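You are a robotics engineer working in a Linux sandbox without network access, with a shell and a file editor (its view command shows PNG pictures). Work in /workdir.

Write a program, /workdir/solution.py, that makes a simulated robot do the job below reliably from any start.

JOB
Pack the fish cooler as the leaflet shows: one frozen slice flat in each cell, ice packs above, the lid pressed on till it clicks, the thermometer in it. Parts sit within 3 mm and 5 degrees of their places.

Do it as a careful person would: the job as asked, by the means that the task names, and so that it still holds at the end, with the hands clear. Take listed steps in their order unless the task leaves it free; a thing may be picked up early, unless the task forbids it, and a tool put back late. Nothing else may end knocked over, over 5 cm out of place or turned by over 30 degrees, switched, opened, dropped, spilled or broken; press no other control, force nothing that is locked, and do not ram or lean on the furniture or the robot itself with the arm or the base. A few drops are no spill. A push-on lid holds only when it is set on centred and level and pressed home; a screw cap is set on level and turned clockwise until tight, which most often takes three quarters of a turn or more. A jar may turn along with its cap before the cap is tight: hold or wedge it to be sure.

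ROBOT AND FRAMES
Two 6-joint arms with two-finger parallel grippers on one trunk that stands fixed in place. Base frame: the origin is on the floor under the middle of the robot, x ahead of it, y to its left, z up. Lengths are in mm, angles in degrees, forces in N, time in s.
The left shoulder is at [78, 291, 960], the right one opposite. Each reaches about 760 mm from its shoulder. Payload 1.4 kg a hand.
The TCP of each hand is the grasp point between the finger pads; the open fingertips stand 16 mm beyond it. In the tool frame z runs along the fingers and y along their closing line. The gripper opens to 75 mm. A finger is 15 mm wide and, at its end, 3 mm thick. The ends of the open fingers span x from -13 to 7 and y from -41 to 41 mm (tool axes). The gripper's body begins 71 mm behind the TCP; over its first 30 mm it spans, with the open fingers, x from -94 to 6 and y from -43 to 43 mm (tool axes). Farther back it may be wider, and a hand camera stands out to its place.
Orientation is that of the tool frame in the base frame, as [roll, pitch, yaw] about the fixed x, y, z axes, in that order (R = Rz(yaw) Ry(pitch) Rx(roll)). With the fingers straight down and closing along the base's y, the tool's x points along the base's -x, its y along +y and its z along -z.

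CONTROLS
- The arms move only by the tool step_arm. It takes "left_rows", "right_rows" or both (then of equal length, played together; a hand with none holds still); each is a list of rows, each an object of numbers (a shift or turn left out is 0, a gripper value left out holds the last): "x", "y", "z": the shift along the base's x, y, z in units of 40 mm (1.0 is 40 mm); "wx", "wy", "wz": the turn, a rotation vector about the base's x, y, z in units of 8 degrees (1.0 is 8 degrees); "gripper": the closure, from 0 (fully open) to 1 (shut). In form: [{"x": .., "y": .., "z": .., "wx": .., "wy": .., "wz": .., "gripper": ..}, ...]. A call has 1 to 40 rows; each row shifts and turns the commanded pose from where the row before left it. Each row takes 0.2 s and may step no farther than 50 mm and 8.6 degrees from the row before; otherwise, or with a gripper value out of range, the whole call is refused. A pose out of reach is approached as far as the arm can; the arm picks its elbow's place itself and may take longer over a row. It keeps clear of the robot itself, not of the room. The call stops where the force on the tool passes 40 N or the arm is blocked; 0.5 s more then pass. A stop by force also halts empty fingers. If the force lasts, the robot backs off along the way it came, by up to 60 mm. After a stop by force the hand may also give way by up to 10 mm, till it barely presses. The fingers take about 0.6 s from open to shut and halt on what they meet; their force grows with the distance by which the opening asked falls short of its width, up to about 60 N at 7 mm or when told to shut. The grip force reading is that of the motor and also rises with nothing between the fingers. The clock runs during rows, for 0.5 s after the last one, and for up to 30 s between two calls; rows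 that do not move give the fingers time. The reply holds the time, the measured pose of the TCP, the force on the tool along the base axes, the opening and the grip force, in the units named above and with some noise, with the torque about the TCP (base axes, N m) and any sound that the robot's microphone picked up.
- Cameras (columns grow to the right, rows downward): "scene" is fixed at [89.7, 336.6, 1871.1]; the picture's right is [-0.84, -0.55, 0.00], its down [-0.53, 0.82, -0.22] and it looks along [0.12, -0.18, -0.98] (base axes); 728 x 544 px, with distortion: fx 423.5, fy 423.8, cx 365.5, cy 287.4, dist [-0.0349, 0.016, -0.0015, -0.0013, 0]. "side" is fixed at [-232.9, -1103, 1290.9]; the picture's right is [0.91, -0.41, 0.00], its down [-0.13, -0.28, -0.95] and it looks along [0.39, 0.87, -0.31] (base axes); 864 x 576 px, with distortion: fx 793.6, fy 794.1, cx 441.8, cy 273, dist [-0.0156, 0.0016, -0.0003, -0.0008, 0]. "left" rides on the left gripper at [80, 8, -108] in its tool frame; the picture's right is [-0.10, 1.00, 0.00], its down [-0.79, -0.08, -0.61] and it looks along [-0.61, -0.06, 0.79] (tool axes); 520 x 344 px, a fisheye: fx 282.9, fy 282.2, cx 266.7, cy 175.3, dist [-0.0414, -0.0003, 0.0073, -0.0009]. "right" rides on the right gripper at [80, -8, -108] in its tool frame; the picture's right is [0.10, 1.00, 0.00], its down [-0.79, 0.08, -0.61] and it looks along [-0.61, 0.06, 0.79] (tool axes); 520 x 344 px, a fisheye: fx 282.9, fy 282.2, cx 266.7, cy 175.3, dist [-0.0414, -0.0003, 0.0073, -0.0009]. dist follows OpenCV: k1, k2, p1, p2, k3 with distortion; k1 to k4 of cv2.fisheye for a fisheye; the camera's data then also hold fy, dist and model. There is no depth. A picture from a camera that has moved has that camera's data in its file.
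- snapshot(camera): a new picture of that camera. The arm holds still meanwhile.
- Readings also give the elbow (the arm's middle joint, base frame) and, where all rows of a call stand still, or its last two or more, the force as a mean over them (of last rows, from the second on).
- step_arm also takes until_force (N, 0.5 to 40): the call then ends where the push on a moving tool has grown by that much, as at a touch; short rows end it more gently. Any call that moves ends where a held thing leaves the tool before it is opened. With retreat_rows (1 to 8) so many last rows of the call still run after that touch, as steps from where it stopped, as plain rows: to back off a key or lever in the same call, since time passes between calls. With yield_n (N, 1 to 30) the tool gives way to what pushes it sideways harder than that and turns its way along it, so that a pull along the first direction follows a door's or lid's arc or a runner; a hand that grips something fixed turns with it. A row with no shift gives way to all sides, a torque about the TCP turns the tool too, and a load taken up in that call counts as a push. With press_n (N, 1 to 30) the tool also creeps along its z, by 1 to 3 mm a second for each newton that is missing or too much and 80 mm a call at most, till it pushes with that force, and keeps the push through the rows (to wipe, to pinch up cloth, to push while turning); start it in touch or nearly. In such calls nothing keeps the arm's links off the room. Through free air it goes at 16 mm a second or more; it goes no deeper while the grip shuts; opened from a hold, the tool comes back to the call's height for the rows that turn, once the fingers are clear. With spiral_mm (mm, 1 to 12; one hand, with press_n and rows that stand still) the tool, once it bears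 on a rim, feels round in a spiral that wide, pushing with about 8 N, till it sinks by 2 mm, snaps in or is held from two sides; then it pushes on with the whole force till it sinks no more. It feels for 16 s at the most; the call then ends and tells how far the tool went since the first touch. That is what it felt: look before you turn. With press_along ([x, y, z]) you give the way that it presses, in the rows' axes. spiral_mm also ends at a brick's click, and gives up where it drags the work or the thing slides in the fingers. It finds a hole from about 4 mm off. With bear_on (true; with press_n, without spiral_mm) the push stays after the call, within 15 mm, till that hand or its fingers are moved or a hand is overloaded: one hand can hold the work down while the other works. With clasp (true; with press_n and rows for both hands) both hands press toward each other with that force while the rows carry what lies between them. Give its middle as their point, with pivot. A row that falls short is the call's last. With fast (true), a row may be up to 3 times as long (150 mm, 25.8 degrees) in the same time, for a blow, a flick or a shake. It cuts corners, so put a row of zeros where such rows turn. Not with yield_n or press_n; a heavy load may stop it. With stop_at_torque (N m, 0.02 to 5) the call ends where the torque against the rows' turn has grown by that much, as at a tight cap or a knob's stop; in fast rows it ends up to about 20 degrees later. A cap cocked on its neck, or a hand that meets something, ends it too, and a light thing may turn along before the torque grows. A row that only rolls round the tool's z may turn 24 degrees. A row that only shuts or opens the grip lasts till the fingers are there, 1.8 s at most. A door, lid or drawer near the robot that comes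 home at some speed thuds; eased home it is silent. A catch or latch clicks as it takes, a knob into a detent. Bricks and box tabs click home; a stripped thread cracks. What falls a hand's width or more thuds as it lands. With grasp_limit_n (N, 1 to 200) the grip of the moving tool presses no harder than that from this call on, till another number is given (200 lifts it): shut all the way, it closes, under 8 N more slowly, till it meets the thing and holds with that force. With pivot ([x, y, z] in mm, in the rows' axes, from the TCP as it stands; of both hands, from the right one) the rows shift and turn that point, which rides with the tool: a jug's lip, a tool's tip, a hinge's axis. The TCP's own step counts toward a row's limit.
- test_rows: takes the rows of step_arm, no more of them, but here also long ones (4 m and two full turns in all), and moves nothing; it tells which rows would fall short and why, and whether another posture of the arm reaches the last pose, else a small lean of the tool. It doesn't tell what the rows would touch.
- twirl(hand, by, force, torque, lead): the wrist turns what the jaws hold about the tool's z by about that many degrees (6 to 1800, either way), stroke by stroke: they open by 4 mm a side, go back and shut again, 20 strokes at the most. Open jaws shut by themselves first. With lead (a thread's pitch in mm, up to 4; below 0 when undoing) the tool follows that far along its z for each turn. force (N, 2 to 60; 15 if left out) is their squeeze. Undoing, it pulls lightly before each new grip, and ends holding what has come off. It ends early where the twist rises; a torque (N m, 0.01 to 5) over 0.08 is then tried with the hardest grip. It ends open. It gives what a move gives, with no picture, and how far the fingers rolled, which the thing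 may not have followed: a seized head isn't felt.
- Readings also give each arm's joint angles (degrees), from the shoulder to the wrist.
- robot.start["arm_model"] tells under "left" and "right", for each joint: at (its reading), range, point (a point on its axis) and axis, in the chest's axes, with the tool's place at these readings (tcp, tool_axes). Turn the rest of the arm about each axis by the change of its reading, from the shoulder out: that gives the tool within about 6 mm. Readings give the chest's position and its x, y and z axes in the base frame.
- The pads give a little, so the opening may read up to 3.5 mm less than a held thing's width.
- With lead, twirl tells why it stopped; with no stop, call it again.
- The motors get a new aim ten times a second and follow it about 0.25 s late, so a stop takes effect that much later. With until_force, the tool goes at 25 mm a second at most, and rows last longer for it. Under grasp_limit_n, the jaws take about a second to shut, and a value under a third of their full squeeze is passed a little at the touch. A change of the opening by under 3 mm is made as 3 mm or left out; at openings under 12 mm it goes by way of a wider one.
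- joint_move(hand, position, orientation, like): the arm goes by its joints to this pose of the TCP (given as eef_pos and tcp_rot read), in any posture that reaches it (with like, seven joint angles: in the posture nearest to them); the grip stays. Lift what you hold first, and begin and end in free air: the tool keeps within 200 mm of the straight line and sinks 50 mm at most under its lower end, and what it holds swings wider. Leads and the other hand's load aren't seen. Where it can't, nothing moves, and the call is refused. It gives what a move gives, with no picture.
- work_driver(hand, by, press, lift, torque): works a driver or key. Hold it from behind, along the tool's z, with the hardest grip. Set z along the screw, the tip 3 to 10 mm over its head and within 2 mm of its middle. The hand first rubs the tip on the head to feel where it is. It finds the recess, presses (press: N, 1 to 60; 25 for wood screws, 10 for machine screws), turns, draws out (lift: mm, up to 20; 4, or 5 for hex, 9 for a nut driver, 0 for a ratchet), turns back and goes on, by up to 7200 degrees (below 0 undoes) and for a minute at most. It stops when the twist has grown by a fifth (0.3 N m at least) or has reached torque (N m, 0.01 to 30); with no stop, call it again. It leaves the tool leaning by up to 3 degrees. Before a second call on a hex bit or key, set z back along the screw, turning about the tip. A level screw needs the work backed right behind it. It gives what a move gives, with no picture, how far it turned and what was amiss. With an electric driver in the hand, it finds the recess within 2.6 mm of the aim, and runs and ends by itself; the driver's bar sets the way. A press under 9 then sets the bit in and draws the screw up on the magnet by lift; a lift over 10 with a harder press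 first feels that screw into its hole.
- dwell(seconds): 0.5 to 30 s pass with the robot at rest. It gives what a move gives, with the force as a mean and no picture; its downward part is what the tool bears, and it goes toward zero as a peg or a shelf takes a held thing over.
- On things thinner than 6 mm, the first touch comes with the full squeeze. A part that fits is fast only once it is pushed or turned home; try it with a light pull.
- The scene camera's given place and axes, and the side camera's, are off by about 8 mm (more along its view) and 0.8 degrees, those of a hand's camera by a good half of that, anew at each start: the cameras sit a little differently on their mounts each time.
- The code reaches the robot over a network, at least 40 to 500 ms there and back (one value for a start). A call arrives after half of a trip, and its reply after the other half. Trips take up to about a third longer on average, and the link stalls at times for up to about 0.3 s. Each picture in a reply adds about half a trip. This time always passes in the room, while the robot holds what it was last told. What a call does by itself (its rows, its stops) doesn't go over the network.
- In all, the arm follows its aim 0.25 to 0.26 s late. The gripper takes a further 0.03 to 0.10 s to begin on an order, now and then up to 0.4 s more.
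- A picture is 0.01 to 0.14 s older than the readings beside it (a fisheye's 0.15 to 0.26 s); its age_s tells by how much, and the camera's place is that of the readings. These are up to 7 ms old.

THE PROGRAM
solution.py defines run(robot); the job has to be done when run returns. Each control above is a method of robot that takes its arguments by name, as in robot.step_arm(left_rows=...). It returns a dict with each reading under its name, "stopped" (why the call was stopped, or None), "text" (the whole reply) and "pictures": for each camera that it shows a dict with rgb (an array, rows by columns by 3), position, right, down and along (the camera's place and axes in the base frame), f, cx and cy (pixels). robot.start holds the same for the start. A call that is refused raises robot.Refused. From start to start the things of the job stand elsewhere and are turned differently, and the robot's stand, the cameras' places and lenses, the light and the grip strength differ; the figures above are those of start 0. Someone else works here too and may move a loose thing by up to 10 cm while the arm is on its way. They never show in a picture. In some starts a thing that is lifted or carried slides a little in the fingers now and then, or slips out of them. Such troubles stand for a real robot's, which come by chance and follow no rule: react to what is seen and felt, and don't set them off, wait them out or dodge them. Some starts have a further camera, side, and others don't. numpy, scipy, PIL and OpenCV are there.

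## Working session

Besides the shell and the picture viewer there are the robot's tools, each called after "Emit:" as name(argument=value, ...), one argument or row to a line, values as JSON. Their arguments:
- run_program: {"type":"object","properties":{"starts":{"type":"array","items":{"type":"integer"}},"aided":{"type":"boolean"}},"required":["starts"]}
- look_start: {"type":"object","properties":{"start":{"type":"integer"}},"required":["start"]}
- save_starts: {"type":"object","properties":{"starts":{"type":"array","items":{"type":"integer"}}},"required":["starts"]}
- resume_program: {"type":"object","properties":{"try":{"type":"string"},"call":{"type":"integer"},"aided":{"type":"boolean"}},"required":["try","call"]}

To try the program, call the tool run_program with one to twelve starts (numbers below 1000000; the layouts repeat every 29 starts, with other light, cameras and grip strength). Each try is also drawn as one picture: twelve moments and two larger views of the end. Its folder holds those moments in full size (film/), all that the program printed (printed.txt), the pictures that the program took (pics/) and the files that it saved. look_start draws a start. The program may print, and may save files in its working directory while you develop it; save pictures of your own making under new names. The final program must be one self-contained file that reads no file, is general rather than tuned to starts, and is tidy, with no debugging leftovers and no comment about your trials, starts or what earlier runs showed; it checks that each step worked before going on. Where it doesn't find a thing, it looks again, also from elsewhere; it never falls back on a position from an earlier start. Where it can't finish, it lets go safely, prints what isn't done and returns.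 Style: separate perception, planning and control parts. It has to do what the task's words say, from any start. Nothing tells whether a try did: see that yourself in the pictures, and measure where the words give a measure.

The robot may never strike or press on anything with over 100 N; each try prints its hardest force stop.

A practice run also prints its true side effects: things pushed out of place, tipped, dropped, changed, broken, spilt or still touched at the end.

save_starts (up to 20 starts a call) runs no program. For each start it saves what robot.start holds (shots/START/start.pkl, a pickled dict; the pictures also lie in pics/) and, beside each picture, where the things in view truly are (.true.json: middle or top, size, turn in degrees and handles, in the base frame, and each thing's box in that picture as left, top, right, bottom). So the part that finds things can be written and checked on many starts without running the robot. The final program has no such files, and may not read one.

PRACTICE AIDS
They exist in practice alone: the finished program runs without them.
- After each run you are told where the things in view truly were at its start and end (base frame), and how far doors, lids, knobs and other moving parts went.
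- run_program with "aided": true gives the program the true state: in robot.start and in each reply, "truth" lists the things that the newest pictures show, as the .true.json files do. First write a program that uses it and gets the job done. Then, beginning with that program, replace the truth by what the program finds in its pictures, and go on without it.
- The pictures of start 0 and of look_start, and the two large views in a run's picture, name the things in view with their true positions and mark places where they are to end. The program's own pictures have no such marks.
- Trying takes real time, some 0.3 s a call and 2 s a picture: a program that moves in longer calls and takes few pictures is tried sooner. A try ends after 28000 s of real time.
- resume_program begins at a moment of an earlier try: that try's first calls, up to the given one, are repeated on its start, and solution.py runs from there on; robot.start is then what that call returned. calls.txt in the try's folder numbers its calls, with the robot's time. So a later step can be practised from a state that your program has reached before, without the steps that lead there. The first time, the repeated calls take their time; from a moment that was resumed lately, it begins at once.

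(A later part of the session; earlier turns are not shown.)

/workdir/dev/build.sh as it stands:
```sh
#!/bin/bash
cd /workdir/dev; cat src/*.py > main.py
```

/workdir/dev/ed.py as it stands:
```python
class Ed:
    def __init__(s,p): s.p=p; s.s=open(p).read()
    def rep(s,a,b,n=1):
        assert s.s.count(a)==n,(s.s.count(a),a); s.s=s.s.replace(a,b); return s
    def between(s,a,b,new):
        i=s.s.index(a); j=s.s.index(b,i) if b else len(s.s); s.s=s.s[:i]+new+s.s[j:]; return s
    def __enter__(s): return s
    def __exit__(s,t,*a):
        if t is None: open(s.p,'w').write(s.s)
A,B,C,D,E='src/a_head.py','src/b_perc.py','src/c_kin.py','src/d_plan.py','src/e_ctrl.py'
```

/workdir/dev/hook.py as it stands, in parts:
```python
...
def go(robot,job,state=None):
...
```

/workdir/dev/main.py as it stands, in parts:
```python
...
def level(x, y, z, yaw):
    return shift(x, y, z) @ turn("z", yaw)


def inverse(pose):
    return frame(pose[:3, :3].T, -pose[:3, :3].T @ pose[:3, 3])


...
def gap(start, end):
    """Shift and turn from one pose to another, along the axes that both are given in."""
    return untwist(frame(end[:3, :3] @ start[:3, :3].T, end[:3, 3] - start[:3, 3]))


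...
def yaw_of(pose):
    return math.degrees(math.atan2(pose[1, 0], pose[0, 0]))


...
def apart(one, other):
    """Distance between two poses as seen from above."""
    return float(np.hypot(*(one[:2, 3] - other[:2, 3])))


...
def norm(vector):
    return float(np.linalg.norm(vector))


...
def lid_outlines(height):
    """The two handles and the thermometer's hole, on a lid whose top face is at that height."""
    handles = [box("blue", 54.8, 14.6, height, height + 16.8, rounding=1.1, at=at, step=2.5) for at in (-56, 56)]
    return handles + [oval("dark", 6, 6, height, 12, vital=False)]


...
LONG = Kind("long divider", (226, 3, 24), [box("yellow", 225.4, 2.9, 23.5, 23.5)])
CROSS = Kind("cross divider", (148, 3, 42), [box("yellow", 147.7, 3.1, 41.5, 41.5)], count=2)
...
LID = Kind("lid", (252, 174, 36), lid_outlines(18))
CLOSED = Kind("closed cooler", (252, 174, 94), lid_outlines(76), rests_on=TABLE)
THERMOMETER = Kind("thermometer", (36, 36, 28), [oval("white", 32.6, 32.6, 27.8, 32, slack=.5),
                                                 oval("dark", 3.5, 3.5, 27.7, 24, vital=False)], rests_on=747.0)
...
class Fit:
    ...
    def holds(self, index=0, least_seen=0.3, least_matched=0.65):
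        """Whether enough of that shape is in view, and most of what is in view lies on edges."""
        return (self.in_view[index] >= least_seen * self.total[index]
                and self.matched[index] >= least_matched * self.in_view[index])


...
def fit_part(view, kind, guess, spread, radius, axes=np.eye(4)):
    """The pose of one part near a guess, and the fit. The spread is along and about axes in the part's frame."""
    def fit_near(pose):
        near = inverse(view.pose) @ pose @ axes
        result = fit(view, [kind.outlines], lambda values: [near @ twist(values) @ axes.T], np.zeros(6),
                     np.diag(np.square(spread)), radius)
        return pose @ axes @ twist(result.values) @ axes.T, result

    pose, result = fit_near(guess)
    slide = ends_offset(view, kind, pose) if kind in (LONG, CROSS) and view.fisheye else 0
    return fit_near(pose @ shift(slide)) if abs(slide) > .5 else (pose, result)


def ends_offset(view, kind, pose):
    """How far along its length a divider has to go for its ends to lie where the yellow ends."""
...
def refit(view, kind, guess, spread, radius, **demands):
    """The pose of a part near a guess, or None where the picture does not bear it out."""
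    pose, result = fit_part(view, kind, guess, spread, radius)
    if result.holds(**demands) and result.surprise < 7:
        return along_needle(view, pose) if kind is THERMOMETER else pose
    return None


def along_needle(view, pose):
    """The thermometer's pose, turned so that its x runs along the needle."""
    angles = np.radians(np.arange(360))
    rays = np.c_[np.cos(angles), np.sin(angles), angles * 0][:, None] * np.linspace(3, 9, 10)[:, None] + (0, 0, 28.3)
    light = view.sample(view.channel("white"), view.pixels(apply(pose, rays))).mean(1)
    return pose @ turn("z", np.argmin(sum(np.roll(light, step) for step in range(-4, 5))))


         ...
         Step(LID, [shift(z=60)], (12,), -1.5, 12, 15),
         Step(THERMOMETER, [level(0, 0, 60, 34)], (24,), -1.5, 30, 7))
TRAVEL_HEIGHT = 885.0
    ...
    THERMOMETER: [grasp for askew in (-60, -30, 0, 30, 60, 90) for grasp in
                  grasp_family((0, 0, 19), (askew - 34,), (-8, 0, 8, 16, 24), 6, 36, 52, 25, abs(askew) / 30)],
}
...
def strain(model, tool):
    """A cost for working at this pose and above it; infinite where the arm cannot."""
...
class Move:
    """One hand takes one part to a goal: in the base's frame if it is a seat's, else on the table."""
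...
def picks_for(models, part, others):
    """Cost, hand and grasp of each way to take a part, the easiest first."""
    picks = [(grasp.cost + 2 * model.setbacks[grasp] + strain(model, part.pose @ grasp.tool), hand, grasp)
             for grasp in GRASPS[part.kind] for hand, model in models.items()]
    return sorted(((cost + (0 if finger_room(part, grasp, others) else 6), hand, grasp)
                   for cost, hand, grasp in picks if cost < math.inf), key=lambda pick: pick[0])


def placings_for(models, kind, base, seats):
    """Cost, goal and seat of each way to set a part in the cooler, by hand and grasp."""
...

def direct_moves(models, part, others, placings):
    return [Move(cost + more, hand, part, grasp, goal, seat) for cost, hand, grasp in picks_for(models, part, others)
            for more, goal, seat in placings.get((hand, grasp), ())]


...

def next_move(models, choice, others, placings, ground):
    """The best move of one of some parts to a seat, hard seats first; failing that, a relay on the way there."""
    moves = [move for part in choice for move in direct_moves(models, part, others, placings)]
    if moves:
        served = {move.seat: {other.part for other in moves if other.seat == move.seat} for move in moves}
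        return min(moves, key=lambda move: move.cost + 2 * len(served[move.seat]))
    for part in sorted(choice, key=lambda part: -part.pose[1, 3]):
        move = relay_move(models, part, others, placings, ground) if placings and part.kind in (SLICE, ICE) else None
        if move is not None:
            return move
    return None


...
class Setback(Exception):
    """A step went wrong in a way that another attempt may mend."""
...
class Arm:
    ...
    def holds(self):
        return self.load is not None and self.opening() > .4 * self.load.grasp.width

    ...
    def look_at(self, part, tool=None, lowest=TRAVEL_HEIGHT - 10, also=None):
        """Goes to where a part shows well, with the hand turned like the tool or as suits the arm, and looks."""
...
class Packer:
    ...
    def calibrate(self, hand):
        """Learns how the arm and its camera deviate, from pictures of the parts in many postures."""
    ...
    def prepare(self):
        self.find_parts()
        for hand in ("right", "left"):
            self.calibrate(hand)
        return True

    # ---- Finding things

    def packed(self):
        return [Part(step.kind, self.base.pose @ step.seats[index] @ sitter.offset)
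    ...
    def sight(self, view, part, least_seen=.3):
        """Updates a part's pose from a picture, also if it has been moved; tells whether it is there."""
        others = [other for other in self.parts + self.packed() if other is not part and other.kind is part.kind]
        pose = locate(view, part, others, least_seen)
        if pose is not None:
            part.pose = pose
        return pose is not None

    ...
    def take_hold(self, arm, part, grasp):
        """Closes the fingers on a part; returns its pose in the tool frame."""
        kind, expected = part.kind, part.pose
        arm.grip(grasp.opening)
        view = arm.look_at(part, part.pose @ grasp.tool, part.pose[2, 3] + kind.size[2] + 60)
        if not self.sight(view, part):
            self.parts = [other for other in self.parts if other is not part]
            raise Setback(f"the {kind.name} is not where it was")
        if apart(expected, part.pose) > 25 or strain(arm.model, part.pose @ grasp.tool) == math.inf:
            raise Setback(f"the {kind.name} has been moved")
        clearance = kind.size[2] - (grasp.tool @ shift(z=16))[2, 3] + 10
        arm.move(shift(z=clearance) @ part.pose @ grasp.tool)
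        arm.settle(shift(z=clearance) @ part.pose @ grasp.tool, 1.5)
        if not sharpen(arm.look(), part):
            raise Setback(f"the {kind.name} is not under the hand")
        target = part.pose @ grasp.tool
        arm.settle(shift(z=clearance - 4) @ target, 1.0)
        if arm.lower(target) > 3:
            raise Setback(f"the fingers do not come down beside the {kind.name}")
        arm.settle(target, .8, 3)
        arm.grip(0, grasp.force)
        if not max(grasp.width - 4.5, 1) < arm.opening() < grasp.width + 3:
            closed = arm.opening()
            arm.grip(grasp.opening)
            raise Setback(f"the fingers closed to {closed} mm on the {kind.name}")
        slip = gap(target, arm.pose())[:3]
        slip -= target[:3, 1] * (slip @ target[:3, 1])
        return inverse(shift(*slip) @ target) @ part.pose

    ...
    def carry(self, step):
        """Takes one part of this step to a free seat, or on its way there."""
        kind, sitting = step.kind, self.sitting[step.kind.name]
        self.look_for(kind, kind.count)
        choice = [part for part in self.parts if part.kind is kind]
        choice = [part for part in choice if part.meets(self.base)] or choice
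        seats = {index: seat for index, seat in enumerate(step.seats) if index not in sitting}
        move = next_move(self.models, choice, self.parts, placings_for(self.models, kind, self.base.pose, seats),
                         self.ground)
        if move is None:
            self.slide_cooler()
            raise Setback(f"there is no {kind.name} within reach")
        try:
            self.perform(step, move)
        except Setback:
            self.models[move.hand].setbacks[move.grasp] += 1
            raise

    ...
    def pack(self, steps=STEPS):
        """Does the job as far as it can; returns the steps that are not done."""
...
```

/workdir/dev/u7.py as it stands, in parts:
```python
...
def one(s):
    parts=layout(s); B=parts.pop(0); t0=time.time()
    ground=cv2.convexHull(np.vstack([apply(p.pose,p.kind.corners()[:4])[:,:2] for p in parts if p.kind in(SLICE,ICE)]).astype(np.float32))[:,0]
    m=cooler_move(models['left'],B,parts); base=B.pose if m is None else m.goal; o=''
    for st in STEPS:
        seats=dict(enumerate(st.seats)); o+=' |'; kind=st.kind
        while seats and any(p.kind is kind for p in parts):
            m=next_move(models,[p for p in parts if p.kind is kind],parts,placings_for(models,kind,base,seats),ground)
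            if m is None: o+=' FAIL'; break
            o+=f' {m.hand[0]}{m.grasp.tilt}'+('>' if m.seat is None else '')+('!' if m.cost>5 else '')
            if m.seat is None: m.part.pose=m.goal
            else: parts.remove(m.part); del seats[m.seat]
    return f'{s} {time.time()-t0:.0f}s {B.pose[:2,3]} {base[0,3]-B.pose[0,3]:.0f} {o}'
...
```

View /workdir/v/a.png

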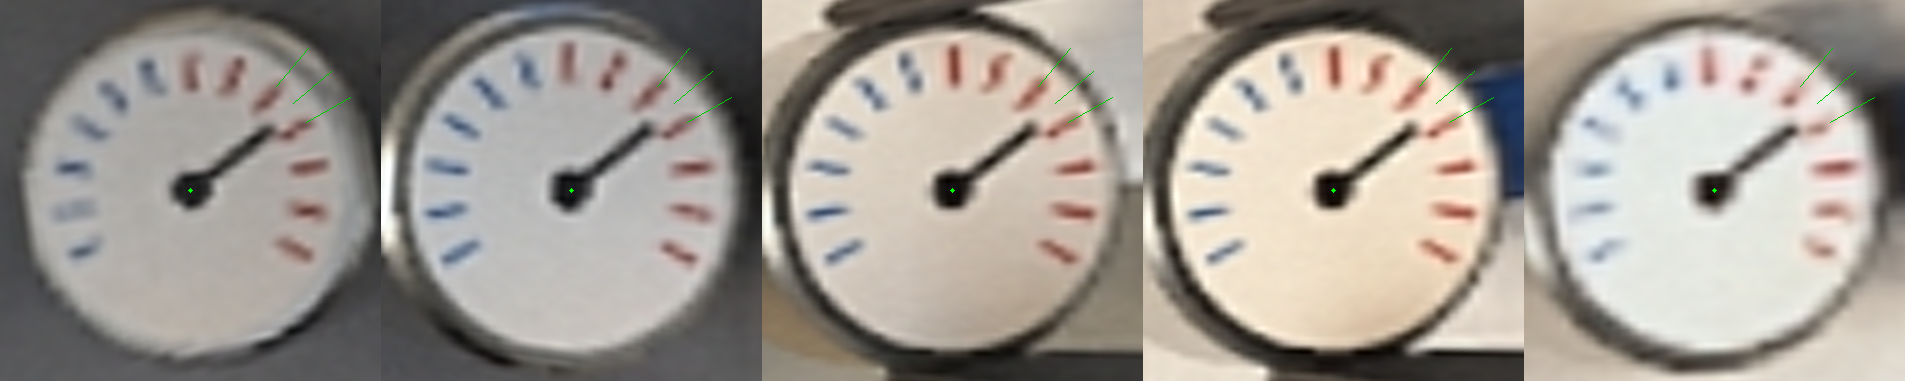

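```bash
cd /workdir/dev; python3 - <<'X'
from ed import *
with Ed(B) as e:
    e.rep('''    slide = ends_offset(view, kind, pose) if kind in (LONG, CROSS) and view.fisheye else 0
''','''    if kind is THERMOMETER and view.fisheye:
        return along_needle(view, pose), result
    slide = ends_offset(view, kind, pose) if kind in (LONG, CROSS) and view.fisheye else 0
''')
    e.rep('''    if result.holds(**demands) and result.surprise < 7:
        return along_needle(view, pose) if kind is THERMOMETER else pose
    return None
''','''    return pose if result.holds(**demands) and result.surprise < 7 else None
''')
    e.rep('np.linspace(3, 9, 10)[:, None] + (0, 0, 28.3)','np.linspace(4, 9.5, 12)[:, None] + (0, 0, 27.8)')
    e.rep('lid_outlines(76), rests_on','lid_outlines(75.8), rests_on')
with Ed(D) as e:
    e.rep('[level(0, 0, 60, 34)]','[level(0, 0, 59.3, 37)]')
    e.rep('(askew - 34,)','(askew - 37,)')
    e.rep('6, 36, 52, 25, abs','6, 35, 52, 25, abs')
    e.rep('''def direct_moves(models, part, others, placings):
    return [Move(cost + more, hand, part, grasp, goal, seat) for cost, hand, grasp in picks_for(models, part, others)
            for more, goal, seat in placings.get((hand, grasp), ())]
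''','''def direct_moves(models, part, others, placings, base):
    return [Move(cost + more + abs(yaw_of(inverse(part.pose) @ base @ goal)) / 90, hand, part, grasp, goal, seat)
            for cost, hand, grasp in picks_for(models, part, others)
            for more, goal, seat in placings.get((hand, grasp), ())]
''')
    e.rep('def next_move(models, choice, others, placings, ground):','def next_move(models, choice, others, base, seats, ground):')
    e.rep('''    moves = [move for part in choice for move in direct_moves(models, part, others, placings)]
''','''    placings = placings_for(models, choice[0].kind, base, seats) if choice else {}
    moves = [move for part in choice for move in direct_moves(models, part, others, placings, base)]
''')
with Ed(E) as e:
    e.rep('''        move = next_move(self.models, choice, self.parts, placings_for(self.models, kind, self.base.pose, seats),
                         self.ground)
''','''        move = next_move(self.models, choice, self.parts, self.base.pose, seats, self.ground)
''')
    e.rep('''        if apart(expected, part.pose) > 25 or strain(arm.model, part.pose @ grasp.tool) == math.inf:
            raise Setback(f"the {kind.name} has been moved")
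''','''        change = gap(expected, part.pose)
        if norm(change[:2]) > 25 or abs(change[5]) > 25 or strain(arm.model, part.pose @ grasp.tool) == math.inf:
            raise Setback(f"the {kind.name} does not lie as expected")
''')
    e.rep('''            self.calibrate(hand)
        return True
''','''            self.calibrate(hand)
        for part in self.parts:
            if part.kind is THERMOMETER:
                self.sight(self.arms["left"].look_at(part), part)
        return True
''')
with Ed('u7.py') as e:
    e.rep("parts,placings_for(models,kind,base,seats),ground)","parts,base,seats,ground)").rep("34*(k","37*(k")
X
./build.sh; python3 u7.py | grep -E "FAIL|!|^(28|13|1|16|24) "; cat > ../solution.py <<'E'
import sys; sys.path.insert(0,'/workdir/dev')
import hook
from main import *
def run(robot):
    hook.ST['max_sb']=7
    hook.go(robot,lambda P:print('LEFT',[s.kind.name for s in P.pack()]))
E
```

```text
1 1s [406. 290.] 0  | l0 | l0 l0 | l10 l10 l10 l10 l0 l0 | l15 l15 l38 | l8 | l8
4 4s [441. 169.] 0  | l0 | l0 l0 | l10 l24 l0 r20 l4! r0> l10 | l22 r30 r15> l15 | l8 | l8
9 2s [435. 272.] 0  | l0 | l0 l0 | l10 l10 l20 l0 l0 l4! | l15 l22 r15> l15 | l8 | l8
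11 6s [470. 226.] 0  | l0 | l0 l0 | l10 l10 l10 l15 l-8! r10> l10 | l22 l38 r15> l15 | l8 | l8
13 3s [476.  66.] 0  | l0 | l8 l8 | l15 l28 r10 r20 r20! r10> l20 | r15 r30 r15> l30 | l8 | l8
15 2s [407. 136.] 0  | l0 | l0 l0 | l10 l0 r20 r24 r4! r0> l10 | l30 r15 r30 | l8 | l8
16 4s [455. 325.] 0  | l0 | l0 l0 | l10 l10 l10 l10 l10 l28 | l15 l30 r15> l15 | l15 | l8
18 5s [565. 230.] -20  | l0 | l8 l8 | l10 l15 l15 r10> l20 r10> l20 r10> l24 | l38>! l15 r38> l15 r30> l15 | l30 | l16
20 3s [442. 167.] 0  | l0 | l0 l0 | l10 l28 l0 r20 l4! r0> l10 | l22 r30 r15> l15 | l8 | l8
21 4s [569. 308.] -20  | l8 | l8 l16 | l10 l10 l10 l20 l24 r10> l20 | l38 r38>! l15 r30> l15 | l36 | l8
24 4s [523. 185.] -60  | l0 | l0 l0 | l10 l10 l15 l28 r28 r10> l15 | l38 r38 r15> l15 | l15 | l8
26 3s [576.  71.] -100  | l0 | l8 l8 | r10 r20 r24 r10> l28 r10> l28 r10> l28 | r22 r30 r30>! l38 | l22 | l8
28 5s [372. 135.] 0  | l0 | l0 l0 | l4 l0 r4 r0> l10 r-16>! r15 r4> l10 | l22 r15 r30 | l8 | l0
```

Emit:
run_program(
  starts=[0,1,5,28],
  aided=true,
)

```text
start 0: the program ran to its end; ended at 1224 s after 698 calls; force stops 0; side effects: ice pack is still touched; picture: runs/015_start0/film.png
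truly, at the start (base frame, mm): blue cooler base middle [415.0, 180.0, 771.0], turned -90.0 degrees; long divider middle [314.0, 478.0, 756.0], turned -89.0 degrees; cross divider middle [273.0, 523.0, 765.0], turned -89.0 degrees; cross divider middle [233.0, 523.0, 765.0], turned -89.0 degrees; frozen fish slice middle [249.0, -39.0, 753.0], turned -78.0 degrees; frozen fish slice middle [256.0, -130.0, 753.0], turned -92.0 degrees; frozen fish slice middle [256.0, -243.0, 753.0], turned 120.0 degrees; frozen fish slice middle [331.0, -32.0, 753.0], turned -95.0 degrees; frozen fish slice middle [338.0, -124.0, 753.0], turned -81.0 degrees; frozen fish slice middle [346.0, -215.0, 753.0], turned 90.0 degrees; ice pack middle [461.0, -22.0, 754.0], turned -86.0 degrees; ice pack middle [468.0, -114.0, 754.0], turned -86.0 degrees; ice pack middle [475.0, -206.0, 754.0], turned -86.0 degrees; round thermometer middle [255.0, 388.0, 761.0], turned -89.0 degrees; white cooler lid middle [442.0, 480.0, 762.0], turned -89.0 degrees; right fish tray middle [382.0, -121.0, 745.0], turned -86.0 degrees
truly, at the end (base frame, mm): blue cooler base middle [407.0, 181.0, 771.0], turned -88.0 degrees; long divider middle [408.0, 181.0, 764.0], turned 92.0 degrees; cross divider middle [410.0, 142.0, 773.0], turned -178.0 degrees; cross divider middle [406.0, 220.0, 773.0], turned -178.0 degrees; frozen fish slice middle [368.0, 181.0, 761.0], turned -87.0 degrees; frozen fish slice middle [366.0, 255.0, 761.0], turned -88.0 degrees; frozen fish slice middle [444.0, 258.0, 761.0], turned -88.0 degrees; frozen fish slice middle [447.0, 107.0, 761.0], turned -89.0 degrees; frozen fish slice middle [444.0, 182.0, 761.0], turned -87.0 degrees; frozen fish slice middle [372.0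, 103.0, 761.0], turned 92.0 degrees; ice pack middle [407.0, 181.0, 786.0], turned -88.0 degrees; ice pack middle [404.0, 257.0, 786.0], turned -89.0 degrees; ice pack middle [407.0, 107.0, 806.0], turned -88.0 degrees; round thermometer middle [255.0, 388.0, 761.0], turned -89.0 degrees; white cooler lid middle [442.0, 480.0, 762.0], turned -89.0 degrees; right fish tray middle [382.0, -121.0, 745.0], turned -86.0 degrees
Setback: the left hand was stopped (out of reach).
Setback: the cooler is not under the hand.
Setback: the left hand was stopped (stopped in row 5 (left hand): the held thing left the tool; the commanded pose is now the measured one).
Setback: the ice pack has slipped out of the fingers.
Setback: the ice pack is not under the hand.
Setback: the ice pack does not lie as expected.
Setback: the ice pack is held up above its place.
ABORTED after too many setbacks

start 1: the program ran to its end; ended at 883 s after 667 calls; force stops 0; side effects: ice pack is still touched; picture: runs/015_start1/film.png
truly, at the start (base frame, mm): blue cooler base middle [406.0, 290.0, 771.0], turned 172.0 degrees; long divider middle [332.0, 580.0, 756.0], turned -90.0 degrees; cross divider middle [292.0, 625.0, 765.0], turned -90.0 degrees; cross divider middle [252.0, 625.0, 765.0], turned -90.0 degrees; frozen fish slice middle [258.0, 89.0, 753.0], turned -86.0 degrees; frozen fish slice middle [262.0, 13.0, 753.0], turned -4.0 degrees; frozen fish slice middle [246.0, -95.0, 753.0], turned -91.0 degrees; frozen fish slice middle [341.0, 84.0, 753.0], turned -103.0 degrees; frozen fish slice middle [335.0, -8.0, 753.0], turned -89.0 degrees; frozen fish slice middle [330.0, -99.0, 753.0], turned 82.0 degrees; ice pack middle [471.0, 76.0,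 754.0], turned -94.0 degrees; ice pack middle [465.0, -16.0, 754.0], turned -94.0 degrees; ice pack middle [459.0, -108.0, 754.0], turned -94.0 degrees; round thermometer middle [272.0, 490.0, 761.0], turned -90.0 degrees; white cooler lid middle [460.0, 580.0, 762.0], turned -90.0 degrees; right fish tray middle [378.0, -10.0, 745.0], turned -94.0 degrees
truly, at the end (base frame, mm): blue cooler base middle [398.0, 289.0, 771.0], turned 172.0 degrees; long divider middle [398.0, 288.0, 764.0], turned 172.0 degrees; cross divider middle [361.0, 293.0, 773.0], turned -98.0 degrees; cross divider middle [436.0, 283.0, 773.0], turned -98.0 degrees; frozen fish slice middle [391.0, 252.0, 761.0], turned -9.0 degrees; frozen fish slice middle [479.0, 314.0, 761.0], turned -9.0 degrees; frozen fish slice middle [318.0, 265.0, 761.0], turned -8.0 degrees; frozen fish slice middle [329.0, 337.0, 761.0], turned 171.0 degrees; frozen fish slice middle [467.0, 240.0, 761.0], turned -9.0 degrees; frozen fish slice middle [404.0, 327.0, 761.0], turned 171.0 degrees; ice pack middle [473.0, 278.0, 786.0], turned -8.0 degrees; ice pack middle [397.0, 290.0, 786.0], turned -9.0 degrees; ice pack middle [319.0, 302.0, 821.0], turned -9.0 degrees; round thermometer middle [272.0, 490.0, 761.0], turned -90.0 degrees; white cooler lid middle [460.0, 580.0, 762.0], turned -90.0 degrees; left fish tray middle [391.0, 580.0, 752.0], turned -90.0 degrees
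Setback: the slice is not under the hand.
Setback: the slice does not lie as expected.
Setback: the ice pack does not go down into its place.
Setback: the cooler is not under the hand.
Setback: the cooler is not under the hand.
Setback: the cooler is not under the hand.
Setback: the cooler is not under the hand.
ABORTED after too many setbacks

start 5: the program ran to its end; ended at 527 s after 385 calls; force stops 0; side effects: frozen steak is still touched; picture: runs/015_start5/film.png
truly, at the start (base frame, mm): blue cooler base middle [595.0, 130.0, 771.0], turned -92.0 degrees; long divider middle [475.0, 431.0, 756.0], turned -88.0 degrees; cross divider middle [434.0, 475.0, 765.0], turned -88.0 degrees; cross divider middle [394.0, 474.0, 765.0], turned -88.0 degrees; frozen fish slice middle [403.0, -93.0, 753.0], turned -82.0 degrees; frozen fish slice middle [404.0, -185.0, 753.0], turned -96.0 degrees; frozen fish slice middle [390.0, -293.0, 753.0], turned 150.0 degrees; frozen fish slice middle [486.0, -92.0, 753.0], turned -99.0 degrees; frozen fish slice middle [487.0, -184.0, 753.0], turned -85.0 degrees; frozen fish slice middle [489.0, -276.0, 753.0], turned 86.0 degrees; ice pack middle [617.0, -91.0, 754.0], turned -90.0 degrees; ice pack middle [618.0, -183.0, 754.0], turned -90.0 degrees; ice pack middle [618.0, -275.0, 754.0], turned -90.0 degrees; round thermometer middle [418.0, 339.0, 761.0], turned -88.0 degrees; white cooler lid middle [603.0, 435.0, 762.0], turned -88.0 degrees; right fish tray middle [530.0, -184.0, 745.0], turned -90.0 degrees
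truly, at the end (base frame, mm): blue cooler base middle [511.0, 136.0, 771.0], turned -93.0 degrees; long divider middle [511.0, 136.0, 764.0], turned -92.0 degrees; cross divider middle [512.0, 175.0, 773.0], turned 177.0 degrees; cross divider middle [510.0, 97.0, 773.0], turned 177.0 degrees; frozen fish slice middle [543.0, 59.0, 761.0], turned -94.0 degrees; frozen fish slice middle [469.0, 62.0, 769.0], turned -92.0 degrees; frozen fish slice middle [390.0, -293.0, 753.0], turned 150.0 degrees; frozen fish slice middle [486.0, -92.0, 753.0], turned -99.0 degrees; frozen fish slice middle [487.0, -184.0, 753.0], turned -85.0 degrees; frozen fish slice middle [483.0, -277.0, 753.0], turned 88.0 degrees; ice pack middle [617.0, -91.0, 754.0], turned -90.0 degrees; ice pack middle [618.0, -183.0, 754.0], turned -90.0 degrees; ice pack middle [618.0, -275.0, 754.0], turned -90.0 degrees; round thermometer middle [417.0, 339.0, 761.0], turned -88.0 degrees; white cooler lid middle [602.0, 435.0, 762.0], turned -88.0 degrees; right fish tray middle [530.0, -184.0, 745.0], turned -90.0 degrees
Setback: the cooler is not under the hand.
Setback: the cooler is not under the hand.
Setback: the slice is not seen in the fingers.
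Setback: the slice is not seen in the fingers.
Setback: the slice is not seen in the fingers.
Setback: the cooler is not under the hand.
ABORTED after too many setbacks

start 28: the program ran to its end; ended at 601 s after 293 calls; force stops 0; side effects: none; picture: runs/015_start28/film.png
truly, at the start (base frame, mm): blue cooler base middle [372.0, 135.0, 771.0], turned -86.0 degrees; long divider middle [273.0, 463.0, 756.0], turned -90.0 degrees; cross divider middle [233.0, 508.0, 765.0], turned -90.0 degrees; cross divider middle [193.0, 508.0, 765.0], turned -90.0 degrees; frozen fish slice middle [194.0, -109.0, 753.0], turned -79.0 degrees; frozen fish slice middle [198.0, -201.0, 753.0], turned -93.0 degrees; frozen fish slice middle [211.0, -276.0, 753.0], turned -167.0 degrees; frozen fish slice middle [277.0, -105.0, 753.0], turned -96.0 degrees; frozen fish slice middle [281.0, -197.0, 753.0], turned -82.0 degrees; frozen fish slice middle [286.0, -289.0, 753.0], turned 89.0 degrees; ice pack middle [407.0, -99.0, 754.0], turned -87.0 degrees; ice pack middle [411.0, -191.0, 754.0], turned -87.0 degrees; ice pack middle [416.0, -283.0, 754.0], turned -87.0 degrees; round thermometer middle [213.0, 373.0, 761.0], turned -90.0 degrees; white cooler lid middle [401.0, 463.0, 762.0], turned -90.0 degrees; left fish tray middle [333.0, 463.0, 752.0], turned -90.0 degrees
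truly, at the end (base frame, mm): blue cooler base middle [372.0, 136.0, 771.0], turned -86.0 degrees; long divider middle [371.0, 137.0, 764.0], turned 94.0 degrees; cross divider middle [374.0, 98.0, 773.0], turned -176.0 degrees; cross divider middle [368.0, 174.0, 773.0], turned -176.0 degrees; frozen fish slice middle [194.0, -109.0, 753.0], turned -79.0 degrees; frozen fish slice middle [198.0, -201.0, 753.0], turned -93.0 degrees; frozen fish slice middle [211.0, -276.0, 753.0], turned -167.0 degrees; frozen fish slice middle [333.0, 134.0, 761.0], turned -87.0 degrees; frozen fish slice middle [281.0, -197.0, 753.0], turned -82.0 degrees; frozen fish slice middle [286.0, -289.0, 753.0], turned 89.0 degrees; ice pack middle [407.0, -99.0, 754.0], turned -87.0 degrees; ice pack middle [411.0, -191.0, 754.0], turned -87.0 degrees; ice pack middle [416.0, -283.0, 754.0], turned -87.0 degrees; round thermometer middle [213.0, 373.0, 761.0], turned -90.0 degrees; white cooler lid middle [401.0, 463.0, 762.0], turned -90.0 degrees; right fish tray middle [324.0, -195.0, 745.0], turned -87.0 degrees
Setback: the slice is not where it was.
Setback: the slice is not where it was.
Setback: the slice is not where it was.
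Setback: the slice is not where it was.
Setback: the slice is not where it was.
Setback: the slice is not where it was.
Setback: the slice is not where it was.
ABORTED after too many setbacks
```

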